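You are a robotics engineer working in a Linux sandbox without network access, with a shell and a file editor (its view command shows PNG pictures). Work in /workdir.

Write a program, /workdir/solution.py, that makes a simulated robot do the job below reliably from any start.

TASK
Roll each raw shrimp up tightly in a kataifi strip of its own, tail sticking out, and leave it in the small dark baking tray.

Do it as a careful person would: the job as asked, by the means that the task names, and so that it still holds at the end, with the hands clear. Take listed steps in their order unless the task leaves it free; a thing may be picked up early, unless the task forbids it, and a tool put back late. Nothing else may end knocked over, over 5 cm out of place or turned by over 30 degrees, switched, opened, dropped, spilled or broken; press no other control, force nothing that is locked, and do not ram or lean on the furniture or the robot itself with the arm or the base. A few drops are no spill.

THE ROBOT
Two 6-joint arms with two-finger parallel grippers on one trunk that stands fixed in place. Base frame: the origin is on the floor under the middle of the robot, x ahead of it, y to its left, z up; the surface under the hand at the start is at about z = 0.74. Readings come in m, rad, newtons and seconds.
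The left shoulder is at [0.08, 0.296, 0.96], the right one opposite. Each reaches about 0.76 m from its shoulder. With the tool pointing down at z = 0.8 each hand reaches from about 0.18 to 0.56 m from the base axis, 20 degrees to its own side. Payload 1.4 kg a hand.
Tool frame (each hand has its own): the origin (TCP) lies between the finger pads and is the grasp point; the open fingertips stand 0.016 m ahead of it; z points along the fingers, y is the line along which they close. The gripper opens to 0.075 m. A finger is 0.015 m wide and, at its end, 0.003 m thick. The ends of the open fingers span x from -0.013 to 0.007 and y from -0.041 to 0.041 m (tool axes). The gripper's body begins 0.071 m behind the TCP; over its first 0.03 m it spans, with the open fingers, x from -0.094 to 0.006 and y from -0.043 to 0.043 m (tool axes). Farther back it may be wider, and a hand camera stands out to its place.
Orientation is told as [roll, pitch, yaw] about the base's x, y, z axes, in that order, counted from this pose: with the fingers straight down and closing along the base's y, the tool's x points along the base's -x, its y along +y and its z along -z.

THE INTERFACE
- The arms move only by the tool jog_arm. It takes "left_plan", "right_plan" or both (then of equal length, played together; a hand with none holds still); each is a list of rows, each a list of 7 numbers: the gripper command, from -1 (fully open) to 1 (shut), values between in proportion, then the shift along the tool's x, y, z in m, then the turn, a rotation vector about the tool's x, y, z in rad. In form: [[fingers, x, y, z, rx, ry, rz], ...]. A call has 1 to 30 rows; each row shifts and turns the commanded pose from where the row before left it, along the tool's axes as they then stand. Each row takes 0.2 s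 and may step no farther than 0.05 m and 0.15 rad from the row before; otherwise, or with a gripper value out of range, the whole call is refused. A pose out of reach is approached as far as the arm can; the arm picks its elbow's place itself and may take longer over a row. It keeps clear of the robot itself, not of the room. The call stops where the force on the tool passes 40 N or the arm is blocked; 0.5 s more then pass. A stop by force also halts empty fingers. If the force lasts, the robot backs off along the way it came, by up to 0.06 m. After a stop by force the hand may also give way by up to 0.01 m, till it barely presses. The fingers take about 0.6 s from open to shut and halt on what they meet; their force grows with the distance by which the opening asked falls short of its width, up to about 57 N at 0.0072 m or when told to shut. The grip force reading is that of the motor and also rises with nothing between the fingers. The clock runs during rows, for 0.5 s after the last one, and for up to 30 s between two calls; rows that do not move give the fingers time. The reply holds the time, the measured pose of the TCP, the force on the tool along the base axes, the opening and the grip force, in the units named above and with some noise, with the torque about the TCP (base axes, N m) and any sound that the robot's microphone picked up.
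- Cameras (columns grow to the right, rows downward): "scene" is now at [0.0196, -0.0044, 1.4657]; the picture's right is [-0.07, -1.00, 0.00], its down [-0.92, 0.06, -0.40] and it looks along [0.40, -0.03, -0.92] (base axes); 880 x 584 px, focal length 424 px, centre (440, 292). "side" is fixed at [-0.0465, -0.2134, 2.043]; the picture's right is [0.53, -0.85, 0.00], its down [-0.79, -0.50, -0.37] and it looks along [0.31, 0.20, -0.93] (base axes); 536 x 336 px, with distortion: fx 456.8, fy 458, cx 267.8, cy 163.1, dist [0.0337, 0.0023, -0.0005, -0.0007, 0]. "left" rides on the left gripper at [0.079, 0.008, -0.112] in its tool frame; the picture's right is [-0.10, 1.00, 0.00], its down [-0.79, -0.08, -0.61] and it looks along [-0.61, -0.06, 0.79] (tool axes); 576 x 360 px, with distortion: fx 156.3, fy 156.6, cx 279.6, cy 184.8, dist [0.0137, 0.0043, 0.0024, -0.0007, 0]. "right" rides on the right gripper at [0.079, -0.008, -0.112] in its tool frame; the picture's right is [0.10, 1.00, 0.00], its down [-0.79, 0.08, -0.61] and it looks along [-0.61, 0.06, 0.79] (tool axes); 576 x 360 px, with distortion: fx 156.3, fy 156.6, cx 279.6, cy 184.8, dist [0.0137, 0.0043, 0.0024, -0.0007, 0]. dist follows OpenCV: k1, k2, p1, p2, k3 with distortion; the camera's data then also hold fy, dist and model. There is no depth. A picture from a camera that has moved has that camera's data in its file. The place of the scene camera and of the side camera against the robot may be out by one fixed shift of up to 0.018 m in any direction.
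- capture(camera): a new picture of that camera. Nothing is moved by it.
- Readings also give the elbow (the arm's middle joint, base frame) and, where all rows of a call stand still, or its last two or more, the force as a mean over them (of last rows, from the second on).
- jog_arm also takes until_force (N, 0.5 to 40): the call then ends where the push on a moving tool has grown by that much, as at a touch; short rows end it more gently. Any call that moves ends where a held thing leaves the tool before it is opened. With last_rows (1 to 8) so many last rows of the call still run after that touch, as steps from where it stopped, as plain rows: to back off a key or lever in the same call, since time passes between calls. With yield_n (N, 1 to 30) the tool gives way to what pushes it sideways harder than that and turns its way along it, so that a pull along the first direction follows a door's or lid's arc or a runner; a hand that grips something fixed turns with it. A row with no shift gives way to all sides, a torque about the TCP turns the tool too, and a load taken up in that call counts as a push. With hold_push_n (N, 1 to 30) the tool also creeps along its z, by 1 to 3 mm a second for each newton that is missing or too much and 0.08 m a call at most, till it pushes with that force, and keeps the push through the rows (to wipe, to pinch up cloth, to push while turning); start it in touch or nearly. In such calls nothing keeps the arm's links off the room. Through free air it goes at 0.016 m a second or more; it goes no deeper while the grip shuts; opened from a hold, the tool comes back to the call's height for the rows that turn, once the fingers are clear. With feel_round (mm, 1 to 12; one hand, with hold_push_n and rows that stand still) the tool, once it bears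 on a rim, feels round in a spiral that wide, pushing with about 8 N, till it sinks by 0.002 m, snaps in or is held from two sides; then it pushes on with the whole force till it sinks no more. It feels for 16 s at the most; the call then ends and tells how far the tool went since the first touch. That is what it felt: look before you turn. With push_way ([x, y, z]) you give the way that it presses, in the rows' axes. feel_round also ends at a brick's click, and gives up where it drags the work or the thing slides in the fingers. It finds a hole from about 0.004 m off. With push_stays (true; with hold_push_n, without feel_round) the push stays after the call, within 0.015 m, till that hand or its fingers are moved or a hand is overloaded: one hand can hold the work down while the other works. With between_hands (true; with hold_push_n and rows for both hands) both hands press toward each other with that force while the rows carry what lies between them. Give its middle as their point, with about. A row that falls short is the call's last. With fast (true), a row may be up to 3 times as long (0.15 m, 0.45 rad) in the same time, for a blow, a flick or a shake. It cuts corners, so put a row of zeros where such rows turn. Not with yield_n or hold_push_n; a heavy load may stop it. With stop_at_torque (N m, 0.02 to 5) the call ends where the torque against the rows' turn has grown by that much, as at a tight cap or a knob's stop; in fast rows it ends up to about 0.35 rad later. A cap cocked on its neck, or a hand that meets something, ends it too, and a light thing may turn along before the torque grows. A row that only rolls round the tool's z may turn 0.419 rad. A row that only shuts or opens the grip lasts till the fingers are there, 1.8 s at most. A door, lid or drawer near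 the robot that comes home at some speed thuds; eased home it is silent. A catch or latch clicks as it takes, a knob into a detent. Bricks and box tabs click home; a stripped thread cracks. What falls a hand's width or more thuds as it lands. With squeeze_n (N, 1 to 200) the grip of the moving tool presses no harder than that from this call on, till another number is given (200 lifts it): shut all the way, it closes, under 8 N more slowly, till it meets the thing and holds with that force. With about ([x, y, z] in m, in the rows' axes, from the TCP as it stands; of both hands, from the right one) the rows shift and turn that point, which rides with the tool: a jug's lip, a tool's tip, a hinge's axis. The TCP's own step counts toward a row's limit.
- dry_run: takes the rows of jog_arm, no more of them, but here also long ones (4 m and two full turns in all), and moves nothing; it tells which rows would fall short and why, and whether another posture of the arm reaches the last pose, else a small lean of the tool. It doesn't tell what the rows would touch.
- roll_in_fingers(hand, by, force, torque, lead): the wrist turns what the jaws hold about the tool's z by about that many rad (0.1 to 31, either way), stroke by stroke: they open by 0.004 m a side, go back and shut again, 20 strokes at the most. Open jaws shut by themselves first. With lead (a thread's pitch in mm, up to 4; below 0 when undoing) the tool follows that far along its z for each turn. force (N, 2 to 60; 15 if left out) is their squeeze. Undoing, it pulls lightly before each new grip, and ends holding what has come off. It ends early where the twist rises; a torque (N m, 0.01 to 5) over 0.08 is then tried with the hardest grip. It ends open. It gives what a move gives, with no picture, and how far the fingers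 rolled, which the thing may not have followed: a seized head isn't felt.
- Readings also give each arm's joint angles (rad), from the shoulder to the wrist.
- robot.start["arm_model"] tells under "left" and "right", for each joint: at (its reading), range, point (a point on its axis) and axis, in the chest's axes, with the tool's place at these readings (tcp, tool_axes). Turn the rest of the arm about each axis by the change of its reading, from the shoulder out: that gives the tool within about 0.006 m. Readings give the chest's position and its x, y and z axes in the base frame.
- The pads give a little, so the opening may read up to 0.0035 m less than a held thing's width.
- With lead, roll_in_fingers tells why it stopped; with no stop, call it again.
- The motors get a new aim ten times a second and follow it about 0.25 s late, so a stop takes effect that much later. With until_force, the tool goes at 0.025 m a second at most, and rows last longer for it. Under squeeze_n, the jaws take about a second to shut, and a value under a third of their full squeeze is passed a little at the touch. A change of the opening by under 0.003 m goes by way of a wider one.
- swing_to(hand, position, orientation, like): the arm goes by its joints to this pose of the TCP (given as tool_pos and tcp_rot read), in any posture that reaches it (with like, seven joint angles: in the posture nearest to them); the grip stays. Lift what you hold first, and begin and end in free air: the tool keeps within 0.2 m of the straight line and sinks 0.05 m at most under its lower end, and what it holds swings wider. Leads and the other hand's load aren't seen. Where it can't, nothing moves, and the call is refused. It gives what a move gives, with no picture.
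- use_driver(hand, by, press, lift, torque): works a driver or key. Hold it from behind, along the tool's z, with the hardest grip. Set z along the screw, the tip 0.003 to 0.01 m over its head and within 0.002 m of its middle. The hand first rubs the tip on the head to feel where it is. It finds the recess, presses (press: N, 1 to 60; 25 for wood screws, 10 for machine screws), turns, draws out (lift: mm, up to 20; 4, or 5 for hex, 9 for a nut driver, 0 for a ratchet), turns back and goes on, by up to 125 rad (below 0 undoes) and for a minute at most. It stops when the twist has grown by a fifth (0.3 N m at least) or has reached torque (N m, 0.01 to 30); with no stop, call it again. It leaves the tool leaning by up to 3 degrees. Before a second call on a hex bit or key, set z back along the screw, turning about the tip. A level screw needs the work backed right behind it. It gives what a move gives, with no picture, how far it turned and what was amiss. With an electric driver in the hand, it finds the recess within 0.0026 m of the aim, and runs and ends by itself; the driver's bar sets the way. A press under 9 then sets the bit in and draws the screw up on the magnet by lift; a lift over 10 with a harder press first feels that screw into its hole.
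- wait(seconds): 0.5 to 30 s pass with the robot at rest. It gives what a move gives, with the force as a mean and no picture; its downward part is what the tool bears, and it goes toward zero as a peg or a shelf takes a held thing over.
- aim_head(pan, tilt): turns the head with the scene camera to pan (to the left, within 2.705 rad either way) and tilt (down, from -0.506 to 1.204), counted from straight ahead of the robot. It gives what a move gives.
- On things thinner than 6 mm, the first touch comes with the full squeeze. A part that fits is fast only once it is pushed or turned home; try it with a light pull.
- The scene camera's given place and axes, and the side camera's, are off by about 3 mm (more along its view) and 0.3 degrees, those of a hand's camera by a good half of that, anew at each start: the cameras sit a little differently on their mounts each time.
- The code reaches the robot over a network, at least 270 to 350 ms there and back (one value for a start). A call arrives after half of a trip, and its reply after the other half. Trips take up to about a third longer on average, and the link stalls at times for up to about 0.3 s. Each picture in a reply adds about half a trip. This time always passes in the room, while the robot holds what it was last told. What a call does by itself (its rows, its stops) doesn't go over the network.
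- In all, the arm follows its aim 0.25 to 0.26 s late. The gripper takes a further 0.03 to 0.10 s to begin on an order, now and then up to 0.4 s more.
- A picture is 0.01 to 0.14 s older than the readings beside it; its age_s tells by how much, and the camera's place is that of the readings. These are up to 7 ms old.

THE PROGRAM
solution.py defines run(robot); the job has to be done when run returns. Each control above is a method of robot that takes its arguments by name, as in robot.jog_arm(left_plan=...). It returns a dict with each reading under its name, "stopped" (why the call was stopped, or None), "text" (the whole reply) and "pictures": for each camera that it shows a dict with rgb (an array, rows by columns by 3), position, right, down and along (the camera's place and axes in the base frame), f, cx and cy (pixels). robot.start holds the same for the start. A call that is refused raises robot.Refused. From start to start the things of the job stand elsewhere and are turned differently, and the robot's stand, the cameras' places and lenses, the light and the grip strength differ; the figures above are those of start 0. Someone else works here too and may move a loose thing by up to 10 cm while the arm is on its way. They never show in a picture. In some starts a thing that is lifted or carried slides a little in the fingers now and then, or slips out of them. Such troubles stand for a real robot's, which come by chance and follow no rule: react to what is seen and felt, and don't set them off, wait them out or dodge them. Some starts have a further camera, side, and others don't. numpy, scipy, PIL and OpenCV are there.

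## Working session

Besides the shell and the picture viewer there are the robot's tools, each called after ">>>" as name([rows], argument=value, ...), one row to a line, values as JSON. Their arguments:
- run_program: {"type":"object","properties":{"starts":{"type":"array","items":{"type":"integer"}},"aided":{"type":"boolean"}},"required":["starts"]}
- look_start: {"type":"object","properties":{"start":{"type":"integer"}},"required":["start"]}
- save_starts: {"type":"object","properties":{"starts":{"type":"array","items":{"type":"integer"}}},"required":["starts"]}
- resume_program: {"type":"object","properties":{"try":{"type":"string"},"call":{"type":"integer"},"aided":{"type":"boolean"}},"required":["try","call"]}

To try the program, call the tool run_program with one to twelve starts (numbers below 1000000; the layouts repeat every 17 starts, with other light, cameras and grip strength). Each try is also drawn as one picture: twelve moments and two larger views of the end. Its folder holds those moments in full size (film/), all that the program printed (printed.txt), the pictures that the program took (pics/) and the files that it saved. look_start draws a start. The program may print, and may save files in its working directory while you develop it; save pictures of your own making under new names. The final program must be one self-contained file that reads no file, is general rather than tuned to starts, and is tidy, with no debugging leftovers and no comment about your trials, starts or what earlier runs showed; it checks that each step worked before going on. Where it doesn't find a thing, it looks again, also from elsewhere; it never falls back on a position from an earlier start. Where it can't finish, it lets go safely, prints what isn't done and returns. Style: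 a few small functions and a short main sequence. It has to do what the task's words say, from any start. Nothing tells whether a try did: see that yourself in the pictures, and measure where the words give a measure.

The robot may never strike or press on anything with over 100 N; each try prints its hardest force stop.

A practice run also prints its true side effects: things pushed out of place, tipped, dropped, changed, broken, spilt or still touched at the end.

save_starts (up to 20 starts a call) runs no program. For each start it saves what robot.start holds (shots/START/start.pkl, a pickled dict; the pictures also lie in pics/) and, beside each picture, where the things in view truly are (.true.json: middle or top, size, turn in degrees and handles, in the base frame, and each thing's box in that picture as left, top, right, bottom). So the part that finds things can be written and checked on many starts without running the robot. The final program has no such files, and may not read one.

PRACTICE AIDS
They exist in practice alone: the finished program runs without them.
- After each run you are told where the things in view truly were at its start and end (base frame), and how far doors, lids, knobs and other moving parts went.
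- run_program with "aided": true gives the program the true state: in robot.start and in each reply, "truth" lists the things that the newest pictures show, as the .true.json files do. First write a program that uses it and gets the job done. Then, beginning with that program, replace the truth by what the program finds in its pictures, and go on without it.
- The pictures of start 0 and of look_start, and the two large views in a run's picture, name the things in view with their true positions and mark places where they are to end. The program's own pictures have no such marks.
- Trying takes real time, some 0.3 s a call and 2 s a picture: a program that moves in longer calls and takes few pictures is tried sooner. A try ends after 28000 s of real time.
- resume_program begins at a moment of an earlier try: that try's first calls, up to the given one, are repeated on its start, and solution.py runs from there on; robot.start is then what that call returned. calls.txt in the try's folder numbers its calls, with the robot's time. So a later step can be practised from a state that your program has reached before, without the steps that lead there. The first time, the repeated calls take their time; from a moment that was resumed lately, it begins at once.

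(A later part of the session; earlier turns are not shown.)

```bash
cd /workdir/dev; sed -n 1,420p p3_roll.py
```

```text
# ---------------------------------------------------------------- getting ready

class Lane(Frame):
    """A line on the board or in the tray along which a roll runs."""

    def sense(self, arm):
        """Which way round this arm's hand closes along the lane."""
        return 1 if np.sin(self.yaw + arm.side * np.pi / 4) > 0 else -1

    def hand(self, arm, along=0.0, up=0.0, tilt=0.0, depth=0.0, across=0.0, lean=LEANS[0]):
        """Pose of a hand that closes along the lane, tilted forward, with its fingertips depth past the point."""
        sense = self.sense(arm)
        point = self.at(along - depth * np.sin(tilt), across, up - depth * np.cos(tilt))
        return pose(point, wrapped(self.yaw - sense * np.pi / 2), sense * tilt, lean)

    def back_finger(self, arm, along, up, tilt, opening, lean=LEANS[0]):
        """The same, told by the tip of the finger that trails."""
        return self.hand(arm, along + opening / 2 * np.cos(tilt), up - opening / 2 * np.sin(tilt), tilt, lean=lean)


class Bench:
    """Both arms, the head camera, and the board as it was last seen."""

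    def __init__(self, robot):
        self.robot, self.board = robot, None
        self.left, self.right = Arm(robot, "left"), Arm(robot, "right")

    def park(self, *arms):
        """Lift these hands and put them aside, out of the head camera's view of the work."""
        for arm in arms:
            beside = arm.side * self.board.point[1] + 0.34 if self.board else 0
            aside = pose([0.31, arm.side * max(0.30, beside), 0.98], 0)
            if arm.place[2] < BOARD_Z + 0.05:
                arm.move(raised(arm.place, 0.04), free=True)
            if not np.allclose(arm.place, aside, atol=0.02):
                arm.travel(aside)

    def other(self, arm):
        return self.right if arm is self.left else self.left

    def easiest(self, poses, what, leans=LEANS):
        """The arm and the lean that suit these poses best; they are a function of the arm."""
        def ease(choice):
            return choice[1].ease(*leaning(poses(choice[1]), choice[0]))

        nearer = self.left if poses(self.left)[0][1] > 0 else self.right
        lean, arm = max(product(leans, (nearer, self.other(nearer))), key=ease)
        if not ease((lean, arm)):
            raise Stuck(what + " is out of reach")
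        return arm, lean

    def survey(self, find, trouble):
        """What find makes of a picture of the whole counter; the head turns for further looks if need be."""
        self.park(self.right, self.left)
        for pan, tilt in HEAD_TURNS:
            self.robot.aim_head(pan=pan, tilt=tilt)
            view = View(self.robot.capture(camera="scene")["pictures"]["scene"])
            board = find_board(view)
            self.board = board or self.board
            if found := board and find(view, board):
                return found
        raise Stuck(trouble)


def need(found, trouble):
    if found is None:
        raise Stuck(trouble)
    return found


def calibrate(arm, board, strips):
    """Learn the arm's errors from close views of the board's outline and a touch on it. False if too little fits."""
    arm.error[:], arm.sightings, fitting = 0, [], 0
    for up, tilt, least in ((0.11, 0, 0), (0.05, 20, 15), (0.05, -35, 0), (0.04, 0, 0)):
        for lean in rad(np.arange(least, 40, 5)):
            point = board.at(0, arm.side * (0.135 - 0.076 * np.cos(lean) - 0.128 * np.sin(lean)))
            point[0] = max(board.point[0] - 0.115, np.clip(board.point[0], 0.30, 0.36)) - 0.1 * np.sin(rad(min(tilt, 0)))
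            place = Lane(point, board.yaw).hand(arm, 0, up, rad(tilt), lean=lean)
            if arm.reaches(place):
                arm.travel(place, 0.02)
                fitting += arm.learn_from(arm.look(), board)
                break
    arm.white = strip_white(arm.sightings[0][1], strips)
    spot = Lane(board.at(np.clip(0.37 - board.point[0], -0.09, 0.04)), board.yaw).hand(arm)
    spot[5] = need(arm.least_lean(spot), "the board is out of reach")
    arm.move(raised(spot, 0.04), free=True)
    too_high = arm.feel(spot) - BOARD_Z
    arm.error[8] -= too_high
    arm.place[2] -= too_high
    note('cal', arm.name, fitting, np.degrees(arm.error[:6]).round(1), (arm.error[6:9] * 1000).round(1), 'high %.1f' % (1000 * too_high), arm.white.round(2)) #DBG
    return fitting > 200 and abs(too_high) < 0.012


def get_ready(bench):
    """Calibrate both arms on the board. Returns True."""
    def both_strips(view, board):
        return strips if len(strips := find_strips(view, board)) == 2 else None

    strips = bench.survey(both_strips, "the two strips are not to be seen")
    for _ in range(3):
        board, good = bench.board, True
        for arm in (bench.left, bench.right):
            good &= calibrate(arm, board, strips)
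            bench.park(arm)
        strips = bench.survey(both_strips, "the two strips are not to be seen")
        if good and np.abs(board_corners(board) - board_corners(bench.board)).max() < 0.006:
            break
    else:
        raise Stuck("the hands' cameras do not agree with the board")
    return True


# ---------------------------------------------------------------- taking a strip by its end

def scoop_end(arm, lane, edge, lean):
    """Pinch the end that overhangs the board from below, this far along it."""
    opening = 0.02 / np.sin(-SCOOP_TILT)
    finger = partial(lane.back_finger, arm, tilt=SCOOP_TILT, lean=lean)
    arm.move(finger(-0.007, 0.01, opening=opening), opening=opening, free=True)
    arm.move(*[finger(along, up, opening=opening) for along, up in ((-0.007, -0.008), (edge, -0.008), (edge, 0.005))], step=0.004)
    widths = np.linspace(opening, PINCH, 8)
    arm.move(*[finger(edge, 0.005 + 0.1 * (opening - width), opening=width) for width in widths], opening=widths)


def pinch_end(arm, lane, press, lean):
    """Pinch up the end that lies flat on the board."""
    opening = 0.022
    finger = partial(lane.back_finger, arm, tilt=PINCH_TILT, lean=lean)
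    arm.move(finger(-0.008, 0.02, opening=opening), opening=opening, free=True)
    floor = arm.feel(finger(-0.008, 0.0, opening=opening)) - lane.point[2] - press
    note('pinch floor %.1f' % (1000 * floor)) #DBG
    widths = np.linspace(opening, PINCH, 7)
    arm.move(*[finger(0.014 - width, floor + 0.0075 * np.sin(lean), opening=width) for width in widths], opening=widths)


def overhang_of(board, lane):
    return box_outline(BOARD_SIZE, *board.local(lane.point)[:2])


def take_end(arm, board, lane, attempt, lean):
    """Look closely at the strip's end and pinch it. Returns its lane, or None if the fingers are empty."""
    scoop = overhang_of(board, lane) > 0
    arm.travel(lane.hand(arm, 0.01, 0.05, SCOOP_TILT if scoop else PINCH_TILT, lean=lean), OPEN)
    lane = need(arm.seek(find_end, lane), "the strip's end is not to be seen")
    if scoop:
        edge = min(overhang_of(board, lane) - 0.005, 0.007 + 0.002 * attempt)
        scoop_end(arm, lane, edge, lean)
        lane.held = edge + 0.003
    else:
        lane.held = 0.011
        pinch_end(arm, lane, 0.0007 * attempt, lean)
    if arm.width > PINCH + 0.0003:
        return lane
    arm.move(raised(arm.place, 0.03), opening=0.02)


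def draw_near(bench, near, by):
    """Take the strip by its near end and draw it so far toward the robot."""
    arm, lean = bench.easiest(lambda arm: [near.hand(arm, 0, 0, SCOOP_TILT)], "the strip's near end", np.sort(LEANS)[1:])
    for attempt in range(4):
        if end := take_end(arm, bench.board, near, attempt, lean):
            goals = [end.hand(arm, 0.025 - by, 0.06, tilt, lean=lean) for tilt in (SCOOP_TILT, rad(-20), 0)]
            goal = max(goals, key=arm.ease)
            note('draw', arm.name, 'by %.0f W%.1f' % (1000 * by, 1000 * arm.width), np.degrees(goal[3:]).round()) #DBG
            arm.move(end.hand(arm, 0.01, 0.035, SCOOP_TILT, lean=lean), goal, step=0.01, thin=True)
            arm.grip(0.03)
            arm.move(raised(goal, 0.05), free=True)
            return
    raise Stuck("the strip's near end cannot be taken")


def ready_strip(bench):
    """The lane from the far end of the rightmost strip, which is first drawn near if that end lies too far off."""
    strip = bench.survey(find_strips, "no strip is to be seen")[0]
    yaw = wrapped(strip.yaw, np.pi)
    near, far = (Lane(strip.point - way * STRIP_LENGTH / 2 * heading(yaw), yaw + (way < 0) * np.pi) for way in (1, -1))
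    by = min(far.point[0] - EASY_END, bench.board.local(far.point)[0] + BOARD_SIZE[0] / 2 - FLAP - 0.032)
    if by < 0.03 or not any(arm.reaches(near.hand(arm, 0, 0, SCOOP_TILT, lean=rad(5))) for arm in (bench.left, bench.right)):
        return far
    draw_near(bench, near, by)
    lane = bench.survey(lambda view, _: find_end(view, Lane(far.at(by / 2), far.yaw), by / 2 + 0.03), "the strip's end is not to be seen")
    note('drawn', (far.local(lane.point)[:2] * 1000).round()) #DBG
    return lane


# ---------------------------------------------------------------- laying a shrimp on its strip

def on_board(point):
    return point[2] > BOARD_Z - 0.005


def grasp_pose(arm, shrimp, leans):
    """The most upright pose across this shrimp that the arm reaches, or None."""
    def strain(place):
        return 1.5 * abs(place[4]) + abs(place[5] - LEANS[0]) - 0.07 * np.cos(place[3] - arm.place[3])

    places = [pose(shrimp.point, wrapped(shrimp.yaw + flip), tilt, lean)
              for flip, tilt, lean in product((0, np.pi), rad(np.arange(-40, 41, 10)), leans)]
    return next((place for place in sorted(places, key=strain) if arm.reaches(place, raised(place, 0.07))), None)


def pick_shrimp(arm, shrimp, leans, swing, opening):
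    """Look closely at the shrimp and lift it. Returns the hand's lean and the shrimp's heading against it, or None."""
    for look in range(5):
        if shrimp is None or (place := grasp_pose(arm, shrimp, leans)) is None:
            return None
        if look and np.linalg.norm((place - arm.place)[:2]) < 0.015 and np.cos(place[3] - arm.place[3]) > 0.9:
            break
        arm.travel(raised(place, 0.06), OPEN)
        shrimp = find_shrimp(arm.look(), shrimp, swing)
    else:
        return None
    arm.move(raised(place, 0.035), opening=opening, free=True)
    if on_board(place):
        place[2] = BOARD_Z + STRIP_THICK / 2
        arm.move(raised(place, arm.corner(place) + 0.015), free=True)
    else:
        place[2] = arm.feel(place)
    note('pick', arm.name, np.degrees(place[3:]).round(), 'floor %.1f' % (1000 * (place[2] - shrimp.point[2])), end=' ') #DBG
    if place[2] < shrimp.point[2] + 0.013:
        arm.move(raised(place, max(GRIP_HEIGHT, arm.corner(place) + 0.002)), step=0.005)
        arm.grip(0, GENTLE)
        note('z%.1f w%.1f' % (1000 * (arm.true_place(arm.joints)[2] - place[2]), 1000 * arm.width), end=' ') #DBG
    arm.move(raised(place, 0.07), step=0.015)
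    note('w%.1f' % (1000 * arm.width)) #DBG
    by_the_tail = arm.width < 0.0185
    return (place[5], shrimp.yaw - place[3] + np.pi * by_the_tail) if arm.holds() else None


def put_shrimp(arm, place):
    """Let the held shrimp go just over the surface under this pose. False if it was lost on the way."""
    place = raised(place, GRIP_HEIGHT + 0.0035)
    arm.travel(raised(place, 0.045))
    if not arm.holds():
        return False
    arm.move(raised(place, 0.012), free=True)
    arm.move(place, step=0.004)
    tell_put(arm, place) #DBG
    let_go(arm, raised(place, 0.025), raised(place, 0.05), opening=OPEN)
    tell_put(arm, place, '\n') #DBG
    return True


def let_go(arm, *places, opening):
    """Open a little, draw the fingers off what they held, then open wide on the way to the last pose."""
    narrow = arm.width + 0.008
    arm.grip(narrow)
    arm.move(*places, opening=[narrow, opening], step=[0.008, 0.02], swing=0.14, free=True)


def spare_spot(arm, layer, board, lean):
    """A pose on the board in which one arm can leave a shrimp for the other, or for another grip."""
    places = [pose(board.at(along, across), board.yaw, 0, lean) for across in (0.0, 0.115) for along in (-0.06, -0.03, 0.0, 0.03)]
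    place = max(places, key=lambda place: min(arm.ease(place), max(map(layer.ease, leaning([place], LEANS[0]) + leaning([place], LEANS[2])))))
    return need(place if arm.reaches(place) else None, "no spot on the board is within reach")


def well_laid(lane, shrimp):
    along, across, _ = lane.local(shrimp.point)
    return abs(along - FLAP - 0.0005) < 0.004 and abs(across) < 0.007 and abs(np.cos(shrimp.yaw - lane.yaw)) < 0.14


def lay_shrimp(bench, lane, shrimp=None):
    """Lay a shrimp across the strip, a flap's length from its end. Returns the lane and the shrimp as they then lie."""
    def across_strip(arm, lean=LEANS[0]):
        return [lane.hand(arm, FLAP, STRIP_THICK + up, lean=lean) for up in (0, 0.06)]

    missed = []
    for attempt in range(12):
        layer, swing = bench.easiest(across_strip, "the strip")[0], 45 if shrimp else 90
        if shrimp is None:
            shrimps = bench.survey(find_bare_shrimps, "no shrimp is to be seen")
            shrimp = max(shrimps, key=lambda one: one[0] + 0.15 * on_board(one[1].point)
                         - 0.06 * sum(np.linalg.norm(one[1].point - spot) < 0.03 for spot in missed))[1]
        arm = layer if on_board(shrimp.point) else bench.left
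        direct = [lean for lean in ANY_LEANS[ANY_LEANS < rad(26)] if arm.ease(*across_strip(arm, lean)) > rad(35)]
        leans = ANY_LEANS if grasp_pose(arm, shrimp, direct) is None else direct
        bench.park(bench.other(arm))
        missed.append(shrimp.point)
        grip, shrimp = pick_shrimp(arm, shrimp, leans, swing, (0.038, 0.032)[attempt % 2]), None
        if grip is None:
            continue
        lean, twist = grip
        place = across_strip(arm, lean)[0] if lean in direct else spare_spot(arm, layer, bench.board, lean)
        if arm.place[0] > place[0]:        # come back first, clear of what stands behind the board
            arm.move(np.r_[place[0], arm.place[1:]], step=0.03, free=True)
        if not put_shrimp(arm, place):
            continue
        view = arm.look()
        shrimp = find_shrimp(view, Frame(place[:3], place[3] + twist), 45)
        if lean in direct:
            end = find_end(view, lane) or arm.seek(find_end, lane)
            lane, shrimp = (end, shrimp) if end else (ready_strip(bench), None)
            tell(arm, lane, 'laid %s' % (shrimp and (lane.local(shrimp.point)[:2] * 1000).round())) #DBG
            if shrimp and well_laid(lane, shrimp):
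                return lane, shrimp
    raise Stuck("the shrimp will not lie across its strip")


# ---------------------------------------------------------------- folding the flap over it

def flap_path(arm, lane, held, along, lean=0.0, slant=0.0):
    """Poses that carry the pinched end up over the shrimp, which lies this far along the strip, and at this slant.

    They end before the strip would be creased outward at the fingertips."""
    radius, path = SHRIMP_RADIUS + STRIP_THICK / 2, []
    for angle, tilt in zip(rad(np.linspace(25, 135, 11)), np.r_[PINCH_TILT, np.linspace(PINCH_TILT, FOLD_TILT, 10)]):
        free = along - held - radius * angle - 0.002
        ahead = along - radius * np.sin(angle) - free * np.cos(angle)
        path.append(lane.hand(arm, ahead, radius * (1 - np.cos(angle)) + free * np.sin(angle) + 0.003,
                              tilt, 0, slant * (ahead - held), lean))
    return path


def wipe_path(arm, roll, lean=0.0):
    """Poses in which the trailing finger strokes the flap down the shrimp's front, with the openings WIPE_OPENINGS."""
    path = ((0.014, 0.032, 25), (0.017, 0.021, 10), (0.0175, 0.011, 10), (0.024, 0.018, 10), (0.024, 0.04, 10))
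    return [roll.back_finger(arm, along, up, rad(tilt), opening, lean) for (along, up, tilt), opening in zip(path, WIPE_OPENINGS)]


def fold_flap(bench, lane, shrimp):
    """Fold the strip's end over the shrimp. Returns a lane that starts under the shrimp, or None if that has moved."""
    first = SCOOP_TILT if overhang_of(bench.board, lane) > 0 else PINCH_TILT

    def poses(arm):
        return [lane.hand(arm, 0, 0, first), *flap_path(arm, lane, 0.01, FLAP)[::-3], *wipe_path(arm, Lane(lane.at(FLAP), lane.yaw))[:3]]

    arm, lean = bench.easiest(poses, "the strip's end", np.sort(LEANS)[1:])
    bench.park(bench.other(arm))
    along, slant = lane.local(shrimp.point)[0], wrapped(shrimp.yaw - lane.yaw - np.pi / 2, np.pi)
    for attempt in range(5):
        arm.travel(lane.hand(arm, 0.01, 0.05, first, lean=lean), OPEN)
        seen = arm.seek(find_shrimp, shrimp, 30)
        note('again', seen and (shrimp.local(seen.point)[:2] * 1000).round(), seen and np.degrees(wrapped(seen.yaw - shrimp.yaw)).round()) #DBG
        if seen is None or np.linalg.norm(shrimp.local(seen.point)[:2]) > 0.02 or np.cos(seen.yaw - shrimp.yaw) < 0.97:
            return None
        if (taken := take_end(arm, bench.board, lane, attempt, lean)) is None:
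            continue
        lane = taken
        tell(arm, lane, 'held %s %d %d over0 W%.1f' % (arm.name, round(np.degrees(first)), round(np.degrees(lean)), 1000 * arm.width)) #DBG
        arm.move(*flap_path(arm, lane, lane.held, along, lean, slant), step=0.008, swing=0.1, thin=True)
        tell(arm, lane, 'wrapped 40 W%.1f S%d' % (1000 * arm.width, round(np.degrees(slant)))) #DBG
        arm.grip(0.012)
        roll = Lane(lane.at(along), lane.yaw + slant)
        arm.move(*wipe_path(arm, roll, lean), opening=WIPE_OPENINGS, step=0.005, swing=0.1)
        arm.move(roll.hand(arm, 0, 0.06, lean=lean), opening=OPEN, swing=0.12, free=True)
        tell(arm, lane, 'folded') #DBG
        side_view(arm, roll, 'fold') #DBG
        seen = arm.seek(find_roll, roll, FOLD_RADIUS)
        if seen and roll.local(seen.point)[0] > -0.025:
            return seen
    raise Stuck("the strip's end cannot be folded over the shrimp")


# ---------------------------------------------------------------- carrying and winding

def pinch_sleeve(hand, arm, tilt):
    """Push the slack out of the fold from behind, then close on the shrimp in it. Returns the roll's radius, or None."""
    def finger(along, up, opening):
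        return hand(along + opening / 2 * np.cos(tilt), up - opening / 2 * np.sin(tilt), tilt)

    low = max(FOLD_RADIUS - CARRY_DEPTH + FOLD_RADIUS * np.sin(tilt), 0.003)
    arm.move(finger(-0.024, 0.045, 0.056), opening=0.056, free=True)
    arm.move(finger(-0.024, low + 0.006, 0.056), finger(-0.022, low, 0.056), finger(-0.011, low, 0.048), finger(-0.011, low, 0.033),
             opening=[0.056, 0.056, 0.048, 0.033], step=[0.008, 0.003, 0.003, 0.003])
    return arm.width / 2 + 0.001 if arm.grip(0, GENTLE) > 0.02 else None


def carry_legs(arm, roll, goal, tilts, lean, aside=0.0):
    """Poses that take a roll, lift it till its loose end hangs, bring it over the goal, and lay that end out."""
    start, end = partial(roll.hand, arm, lean=lean), partial(goal.hand, arm, lean=lean)
    loose = STRIP_LENGTH - FLAP
    return ([start(-0.03, 0, tilts[0]), start(-0.03, 0.06, tilts[0]), start(0.02, 0.05, tilts[0])],
            [start(0.03, loose + 0.025, tilts[1])],
            [end(loose + 0.03, loose + 0.04, tilts[2], across=aside)],
            [end(0.055, 0.045, tilts[3], across=aside / 4), end(0.014, 0.025, tilts[3]), end(0, 0.013, tilts[3])])


def plan_carry(arm, roll, goal, last_tilts):
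    """The tilts for the four legs and the lean with which the arm best carries this roll, or None."""
    for least, lean in product(rad([42, 1]), LEANS):
        tilts = []
        for leg, choices in enumerate((*CARRY_TILTS, last_tilts)):
            easy = (tilt for tilt in rad(choices) if arm.ease(*carry_legs(arm, roll, goal, [tilt] * 4, lean)[leg]) > least)
            tilts.append(next(easy, None))
            if tilts[-1] is None:
                break
        else:
            return tilts, lean


def carry_roll(arm, roll, goal, tail_side, last_tilts, aside=0.0):
    """Take the folded shrimp by its sleeve and set it down at the start of the goal lane, with its loose end laid out."""
    goal = Lane(goal.at(across=tail_side * TAILWARD), goal.yaw)
    tilts, lean = need(plan_carry(arm, roll, goal, last_tilts), "the roll cannot be carried within reach")
    behind = roll.hand(arm, -0.03, 0, tilts[0], lean=lean)
    arm.travel(raised(behind, 0.06), 0.004)
    roll.point[2] = arm.feel(behind)
    note('carry', arm.name, np.degrees([*tilts, lean]).round(), 'floor %.1f' % (1000 * (roll.point[2] - BOARD_Z))) #DBG
    arm.move(raised(behind, 0.045))
    for _ in range(4):
        arm.move(roll.hand(arm, 0, 0.06, tilts[0], lean=lean), opening=OPEN, free=True)
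        roll = need(arm.seek(find_roll, roll, FOLD_RADIUS), "the folded shrimp is not to be seen")
        roll.point = roll.at(across=tail_side * TAILWARD)
        taking, lifting, hanging, laying = carry_legs(arm, roll, goal, tilts, lean, tail_side * aside)
        radius = pinch_sleeve(partial(roll.hand, arm, lean=lean), arm, tilts[0])
        tell(arm, roll, 'pinched') #DBG
        if radius and arm.move(taking[-1], *lifting) and arm.holds():
            break
        arm.grip(0.04)
    else:
        raise Stuck("the folded shrimp cannot be lifted")
    arm.travel(*hanging)
    arm.move(*laying[:2], free=True, step=[0.014, 0.01])
    tell(arm, goal, 'over') #DBG
    if not arm.holds():
        raise Stuck("the folded shrimp slipped out of the fingers")
    hand = partial(goal.hand, arm, tilt=tilts[3], lean=lean)
```

```bash
cd /workdir/dev; sed -n 420,630p p3_roll.py; cat dbg.py
```

```text
    hand = partial(goal.hand, arm, tilt=tilts[3], lean=lean)
    up = radius + 0.003 + 0.009 * abs(np.sin(tilts[3]))
    arm.move(hand(0.004, up + 0.004, depth=CARRY_DEPTH), hand(0, up, depth=CARRY_DEPTH), step=0.004)
    tell(arm, goal, 'down') #DBG
    let_go(arm, hand(0, up, depth=-0.018), hand(0, radius, depth=-0.035), opening=0.06)
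    tell(arm, goal, 'left') #DBG
    side_view(arm, goal, 'left') #DBG


def hand_over(bench, roll, seat, tail_side):
    """Turn the roll with the left hand so that it lies across the board, where the right one can take it to its seat."""
    left, right, board = bench.left, bench.right, bench.board
    yaw = wrapped(roll.yaw + np.pi / 2)
    goals = [Lane(board.at(max(along, 0.33 - board.point[0])) - back * heading(yaw), yaw)
             for along in (-0.06, -0.085) for back in (0.02, 0.05, 0.08, -0.01, -0.04)]

    def strain(goal):
        plans = plan_carry(left, roll, goal, PASSING_TILTS), plan_carry(right, goal, seat, SETTING_TILTS)
        return np.inf if None in plans else sum(max(lean, LEANS[0]) for _, lean in plans) + plans[1][0][0] - plans[1][0][3]

    goal = min(goals, key=strain)
    bench.park(right)
    carry_roll(left, roll, goal, tail_side, PASSING_TILTS)
    bench.park(left)
    return goal


def wall_lane(tray, yaw, middle):
    """The lane that leaves a side wall of the tray with about this heading and has the tray's middle so far across."""
    yaw = tray.yaw + np.pi / 2 * np.sign(np.sin(yaw - tray.yaw))
    return Lane(Frame(tray.point, yaw).at(-TRAY_INSIDE[1] / 2, -middle), yaw)


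def choose_wall(bench, yaw, tail_side, end):
    """A lane from the side wall of the tray that suits the right hand's hold on a roll with this heading, near one end."""
    tray = bench.survey(find_tray, "the tray is not to be seen")
    sense = np.sign(np.sin(yaw - Lane(tray.point, yaw).hand(bench.right)[3]))
    room = TRAY_INSIDE[0] / 2 - 0.012 - (GRIP_TO_TAIL if tail_side * end * sense < 0 else GRIP_TO_HEAD + 0.009)
    middle = sense * max(end * room, NEAREST_LANE - tray.point[0])
    return wall_lane(tray, sense * np.pi / 2, middle), middle


def measure_wall(arm, wall, middle):
    """The lane from the wall as it is seen and felt from close by, or None if the tray is not there."""
    lean = need(arm.least_lean(wall.hand(arm, 0.04), wall.hand(arm, 0.04, 0.06)), "the tray is out of reach")
    arm.travel(wall.hand(arm, FOLD_RADIUS, FOLD_RADIUS, LOOK_TILT, -0.06, lean=lean), 0.06)
    if (wall := arm.seek(find_wall, wall, middle)) is None:
        return None
    spot = wall.hand(arm, 0.04, lean=lean)
    arm.move(raised(spot, 0.04), opening=0.004, swing=0.12, free=True)
    wall.point[2] = arm.feel(spot)
    note('tray floor %.1f' % (1000 * (wall.point[2] - TRAY_FLOOR_Z))) #DBG
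    arm.move(raised(spot, 0.03), wall.hand(arm, FOLD_RADIUS, FOLD_RADIUS, LOOK_TILT, -0.035, lean=lean), opening=0.06, free=True)
    wall = find_wall(arm.look(), wall, middle) or wall
    arm.move(raised(arm.place, 0.03))
    return wall


def ride_over(arm, roll, radius, first, press, lean):
    """Roll forward under the leading fingertip, from this angle off the top, till both fingers can close on the roll.

    Returns how far the roll has run."""
    angles = np.linspace(first, np.pi / 2 + FIRST_TILT, 9)
    runs = radius * (angles - first)
    outs = radius + np.interp(angles, [max(first, 0) + rad(20), angles[-1]], [-press, 0.0035])
    widths = np.maximum(2 * radius * np.sin(angles - FIRST_TILT) + 0.004, 0.012)

    def finger(angle, run, out, width):
        return roll.back_finger(arm, run + out * np.sin(angle), radius + out * np.cos(angle), FIRST_TILT, -width - 0.003, lean)

    arm.move(raised(finger(first, 0, radius + 0.006, widths[0]), 0.012), opening=widths[0], swing=0.14, free=True)
    arm.move(finger(first, 0, radius + 0.004, widths[0]), *map(finger, angles, runs, outs, widths), opening=[widths[0], *widths], step=0.005)
    return runs[-1]


def stroke(arm, wall, roll, radius, length, press, lean):
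    """Roll the roll forward by about this length and bring it back to the wall. Returns its radius as felt, or None if it was missed."""
    turning = length / (radius + 0.002) - np.pi / 2
    first = np.clip(LAST_TILT - turning, rad(-20), rad(30))
    last = np.clip(turning + first, rad(20), LAST_TILT)
    hand, across = partial(roll.hand, arm, lean=lean), wall.local(roll.point)[1]
    back = partial(wall.hand, arm, across=across - np.clip(0.3 * across, -0.004, 0.004), lean=lean)
    run = ride_over(arm, roll, radius, first, press, lean)
    tell(arm, roll, '  rode %.0f' % (1000 * run)) #DBG
    if arm.grip(0, GENTLE) < 0.02:
        note('MISSED %.0f' % (1000 * arm.width)) #DBG
        let_go(arm, hand(run, radius, FIRST_TILT, -0.022), back(radius, radius, LOOK_TILT, -0.035), opening=0.06)
        return None
    radius, tilts = arm.width / 2 + 0.001, np.linspace(FIRST_TILT, last, 8)
    rolling = [hand(run + radius * (tilt - FIRST_TILT), radius + up, tilt, -0.001) for tilt, up in zip(tilts, np.linspace(0, 0.002, 8))]
    along = radius + WALL_GAP
    arm.move(*rolling[1:], raised(rolling[-1], 0.004), back(along, radius + 0.006, last, -0.001), back(along, radius + 0.0015, last, -0.001),
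             step=0.006, swing=0.2)
    tell(arm, wall, '  back') #DBG
    let_go(arm, back(along, radius, last, -0.022), back(along, radius, LOOK_TILT, -0.035), opening=0.06)
    return radius


def look_in_tray(bench, wall, middle, across, radius, lean):
    """The lane from the wall and the roll as they now lie. The roll is sought at the wall first, then farther out."""
    arm = bench.right
    for _ in range(3):
        for along, back in ((radius, 0.035), (0.05, 0.055), (0.09, 0.055), (radius, 0.065)):
            arm.move(wall.hand(arm, along, radius, LOOK_TILT, -back, across, lean), opening=0.06, free=True)
            view = arm.look()
            if (seen := find_wall(view, wall, middle)) is None:
                continue
            Lane.moved = wall.local(seen.point)[0] #DBG
            wall = Lane(seen.point, wall.yaw + 0.5 * (seen.yaw - wall.yaw))
            if roll := find_roll(view, Lane(wall.at(along, across), wall.yaw), radius):
                return wall, roll
        floor, across = wall.point[2], 0.0
        wall = wall_lane(bench.survey(find_tray, "the tray is not to be seen"), wall.yaw, middle)
        wall.point[2] = floor
        arm.travel(wall.hand(arm, 0.04, 0.07, LOOK_TILT, lean=lean))
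    raise Stuck("the roll is not to be seen in the tray")


def wind(bench, wall, middle, radius=FOLD_RADIUS, before=STRIP_LENGTH):
    """Roll forward and draw back to the wall, which keeps the roll from unwinding, until no strip is left.

    Returns the wall's lane as it was last seen."""
    arm, across, idle, missed = bench.right, 0.0, 0, 0
    lean = need(arm.least_lean(wall.hand(arm, 0.0, 0.02, FIRST_TILT), wall.hand(arm, 0.015, 0.013, LAST_TILT),
                               wall.hand(arm, 0.06, 0.013, LAST_TILT), leans=np.sort(LEANS)), "the tray is out of reach")
    note('lean %.0f' % np.degrees(lean)) #DBG
    for _ in range(14):
        wall, roll = look_in_tray(bench, wall, middle, across, radius, lean)
        tell_cycle(arm, wall, roll, Lane.moved, radius) #DBG
        if missed > 2:
            raise Stuck("the fingers keep missing the roll")
        if roll.loose < (0.025 if before > 0.033 else 0.033):
            return need(wall if radius > LEAST_RADIUS else None, "the strip has not wound round its shrimp")
        before, idle = roll.loose, (idle + 1 if roll.loose > before - 0.006 else 0)
        along, across, _ = wall.local(roll.point)
        roll = Lane(wall.at(max(along + 0.003, radius), across), wall.yaw)
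        felt = stroke(arm, wall, roll, radius, before - 0.008 + 0.008 * idle, 0.003 + 0.001 * min(idle, 2), lean)
        radius, missed = (felt, 0) if felt else (radius, missed + 1)
    raise Stuck("the strip does not wind up")


def roll_up(bench, second):
    """Lay a shrimp on the next strip, fold the strip over it, carry both to the tray and wind the rest of the strip on."""
    lane = ready_strip(bench)
    set_way(bench, lane) #DBG
    for _ in range(4):
        lane, shrimp = lay_shrimp(bench, lane)
        if roll := fold_flap(bench, lane, shrimp):
            break
    else:
        raise Stuck("the shrimp does not stay on its strip")
    tail_side = -np.sign(np.sin(shrimp.yaw - lane.yaw))
    for _ in range(3):
        wall, middle = choose_wall(bench, roll.yaw + second * np.pi / 2, tail_side, 1 if second else -1)
        if wall := measure_wall(bench.right, wall, middle):
            break
    else:
        raise Stuck("the tray is not to be seen from close by")
    seat = Lane(wall.at(FOLD_RADIUS - 0.001), wall.yaw)
    if second:
        roll = hand_over(bench, roll, seat, tail_side)
    carry_roll(bench.right, roll, seat, tail_side, SETTING_TILTS, 0.01)
    wall = wind(bench, wall, middle)
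    end_view(bench.right, wall) #DBG
    return wall, middle


def check_roll(bench, wall, middle):
    """Look at a finished roll once more, and wind it up again if it has come open."""
    arm = bench.right
    arm.move(raised(arm.place, 0.04), free=True)
    lean = need(arm.least_lean(wall.hand(arm, 0.04, 0.06)), "the tray is out of reach")
    arm.travel(wall.hand(arm, 0.04, 0.07, LOOK_TILT, lean=lean))
    note('check') #DBG
    wind(bench, wall, middle, ROLL_RADIUS, 0.0)


def set_down(arm):
    """Lower what this hand still holds to the height of the board, and let go."""
    arm.restart()
    if arm.holds():
        arm.travel(np.r_[arm.place[:2], BOARD_Z + 0.015, arm.place[3:]], step=0.015)
    arm.grip(0.05)


def main(robot):
    bench, finished = Bench(robot), []

    def attempt(what, step, *arguments):
        try:
            return step(*arguments)
        except (Stuck, robot.Refused) as reason:
            print(f"Not done: {what}, since {reason}")
            note("STUCK", reason) #DBG
            set_down(bench.right)
            set_down(bench.left)

    if attempt("both rolls", get_ready, bench):
        for second in (0, 1):
            if second not in V('rolls', (0, 1)): continue #DBG
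            finished.append(attempt(f"roll {second + 1}", roll_up, bench, second))
    if len(finished) == 2 and finished[0]:
        attempt("roll 1", check_roll, bench, *finished[0])
    bench.park(bench.right, bench.left)
    bench.survey(find_tray, '') #DBG
import pickle, builtins, os, re
np.set_printoptions(precision=4, suppress=True, linewidth=200)
_LOG=open('log.txt','w'); _N=[0]
def note(*a,**k): builtins.print(*a,file=_LOG,**k); _LOG.flush()
def start_no():
    m=re.search(r'start(\d+)',os.getcwd()); return int(m.group(1)) if m else None
VAR={}
def V(name,default): return VAR.get(name,default)
class Spy:
    def __init__(s,r): s.r=r; s.start=r.start; s.Refused=r.Refused; s.truth=r.start.get('truth'); s.t=0; s.fake=getattr(r,'is_fake',None) is True if type(r).__name__=='Fake' else False
    def __getattr__(s,n):
        def f(**k):
            rep=getattr(s.r,n)(**k)
            if rep.get('truth') is not None: s.truth=rep['truth']
            s.t=rep.get('time_s',s.t); return rep
        return f
def things(robot,name):
    t=robot.truth or []; t=t['things'] if isinstance(t,dict) else t
    return [x for x in t if name in x['name'] and ('centre' in x or 'top' in x)]
def run(robot):
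    try: SPY[0]=Spy(robot); main(SPY[0])
    except Exception:
        import traceback; note(traceback.format_exc()); builtins.print('EXC')
def keep(robot,tag,view,near=None,got=None,**more):
    if robot.fake: return
    _N[0]+=1; d=dict(view.__dict__); d['rgb']=view.rgb.astype(np.uint8)
    pickle.dump(dict(view=d,truth=robot.truth,near=near and (near.point,near.yaw),got=got,t=robot.t,**more),open('d%03d_%s.pkl'%(_N[0],tag),'wb'))
def grip_point(t): return np.array(t['centre'])+0.021*heading(rad(t['yaw']))
def strip_ends(t): c=np.array(t['own_corners']); return np.array([c[:2].mean(0),c[2:].mean(0)])
WAY={1:1,-1:1}
def way_of(ln): return WAY[1]
def roll_now(robot,ln):
    t=min(things(robot,'raw'),key=lambda t:np.linalg.norm(grip_point(t)-ln.at(0.03))); c=grip_point(t)
    k=min((strip_ends(s)[::way_of(ln)] for s in things(robot,'strip')),key=lambda k:np.linalg.norm(k[0]-c))
    return ln.local(c),wrapped(rad(t['yaw'])-ln.yaw),t['tilt'],ln.local(k)
def tell(a,ln,tag):
    if a.robot.fake or not a.robot.truth: return note(tag)
    tip=ln.local(a.true_place(a.joints)[:3])*1000
    try: c,y,t,k=roll_now(a.robot,ln)
    except Exception: return note(tag,'?')
    c=c*1000; k=k*1000; d=k[0]-c
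    note('%s w%.0f tip%.0f,%.0f s%.0f,%.0f,%.0f y%d a%.0f r%.0f o%.0f L%.0f,%.0f,%.0f'%(tag,a.width*1000,tip[0],tip[2],*c,np.degrees(wrapped(y-np.pi/2,np.pi)),np.degrees(np.arctan2(-d[0],-d[2]))%360,np.hypot(d[0],d[2]),d[1],k[1,0]-c[0],k[1,1]-c[1],k[1,2]))
def tell_cycle(a,wall,roll,moved,radius):
    s=wall.local(roll.point)*1000; head='c w%+.0f s%.0f,%.0f l%.0f r%.1f'%(1000*moved,s[0],s[1],1000*roll.loose,1000*radius)
    if a.robot.fake or not a.robot.truth: return note(head)
    try:
        t=min(things(a.robot,'raw'),key=lambda t:np.linalg.norm(grip_point(t)-roll.point)); h=heading(rad(t['yaw'])); c=grip_point(t)
        k=min((strip_ends(s)[::way_of(wall)] for s in things(a.robot,'strip')),key=lambda k:np.linalg.norm(k[0]-c)); d=(k[0]-c)@wall.axes; e=(k[1]-c)@wall.axes
        tr=things(a.robot,'tray')[0]; tray=Frame(tr.get('centre',tr.get('top')),wrapped(rad(tr['yaw']+90),np.pi))
        note(head,'T g%.0f z%.0f a%.0f L%.0f,%.0f i%.0f o%.0f y%.0f'%(85-1000*abs(tray.local(c)[1]),1000*(c[2]-0.744),np.degrees(np.arctan2(-d[0],-d[2]))%360,1000*e[0],1000*(k[1,2]-0.744),1000*(k[0]-c)@h,1000*(k[1]-c)@h,np.degrees(np.arcsin(h@wall.axes[:,0]))))
    except Exception as x: note(head,'?')
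def pic(a,tag,at):
    v=a.look(); _N[0]+=1; c=v.pixels(at).round().astype(int); im=v.rgb[max(0,c[1]-45):c[1]+45,c[0]-50:c[0]+50]
    if a.robot.fake or not im.size: return
    im=cv2.resize(im,(300,270),interpolation=cv2.INTER_CUBIC).clip(0,255).astype(np.uint8)
    cv2.putText(im,'%s %s'%(start_no(),tag),(3,14),0,0.5,(0,255,0)); cv2.imwrite('snap%03d.png'%_N[0],im[...,::-1])
def end_view(a,wall):
    a.move(raised(a.place,0.01)); lean=a.least_lean(wall.hand(a,0.015,0.05),leans=rad([35,30,25,20,10]))
    if lean:
        a.move(wall.hand(a,0.015,0.05,lean=lean),opening=0.07,free=True); pic(a,'end',wall.at(0.015,0,0.015))
    note('t%.0f'%a.robot.t)
_feel=Arm.feel
Arm.feel=lambda a,p: (a.move(p),p[2])[1] if a.robot.fake else _feel(a,p)
SPY=[None]
def _dump(tag,f):
    def g(view,*a,**k):
        r=f(view,*a,**k); near=a[0] if a else None
        keep(SPY[0],tag,view,near,None,way=dict(WAY),args=[x for x in a[1:]],arm='',found=(r.point,r.yaw) if isinstance(r,Frame) else None)
        if r is None: note('NONE',tag,_N[0])
        return r
    return g
find_shrimp=_dump('shrimp',find_shrimp); find_end=_dump('end',find_end); find_roll=_dump('roll',find_roll); find_wall=_dump('wall',find_wall); find_board=_dump('scene',find_board)
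def set_way(b,ln):
    if b.robot.fake or not b.robot.truth: return
    k=min((strip_ends(s) for s in things(b.robot,'strip')),key=lambda k:np.linalg.norm(k.mean(0)-ln.at(0.115))); w=1 if np.linalg.norm(k[0]-ln.point)<np.linalg.norm(k[1]-ln.point) else -1
    WAY[1]=w; note('lane',(ln.local(k[::w])*1000).round().tolist(),'t%.0f'%b.robot.t)
def tell_put(a,place,end=' | '):
    if a.robot.fake or not a.robot.truth: return
    try:
        tip=a.true_place(a.joints)[:3]; t=min(things(a.robot,'raw'),key=lambda t:np.linalg.norm(grip_point(t)-tip)); c=grip_point(t)
        k=min((strip_ends(s) for s in things(a.robot,'strip')),key=lambda k:np.linalg.norm(k.mean(0)-tip))
        note('z%.1f F%.0f s%.0f,%.0f,%.1f n%.0f'%(1000*(tip[2]-place[2]),a.reply[a.name+'_wrist_force'][2],*(1000*(c-tip)[:2]),1000*(c[2]-0.762),1000*np.linalg.norm(k[1]-k[0])),end=end)
    except Exception: note('?',end=end)
def side_view(a,ln,tag):
    if not V('views',0): return
    here,op=a.place,a.opening; lean=a.least_lean(ln.hand(a,0.0,0.06),leans=rad([45,40,35,30,25,20]))
    if lean:
        a.move(raised(here,0.015),ln.hand(a,0.0,0.06,lean=lean),opening=0.075,swing=0.14); pic(a,tag,ln.at(0,0,0.015)); a.move(raised(here,0.015),here,opening=op,swing=0.14)
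_CL=open('calls.log','w'); _play=Arm.play
def _logged(a,rows,**o):
    ok=_play(a,rows,**o); p=a.true_place(a.joints)
    builtins.print('%.1f %s n%d'%(a.robot.t,a.name[0],len(rows)),(p[:3]*1000).round(1),np.degrees(p[3:]).round(),'q',np.degrees(a.joints).round(),'F',np.round(a.reply[a.name+'_wrist_force']),'w%.1f'%(1000*a.width),*[((grip_point(t)-p[:3])*1000).round() for t in things(a.robot,'raw') if np.linalg.norm(grip_point(t)-p[:3])<0.13],'' if ok else 'STOP',file=_CL); _CL.flush(); return ok
Arm.play=_logged
_move=Arm.move
def _checked(a,*places,**k):
    ok=_move(a,*places,**k)
    if ok:
        d=a.true_place(a.goal)-places[-1]; d[3]=wrapped(d[3])
        if np.linalg.norm(d[:3])>0.002 or np.abs(d[3:]).max()>0.06: note('FAR %s'%a.name[0],(d[:3]*1000).round(),np.degrees(d[3:]).round())
    return ok
Arm.move=_checked
```

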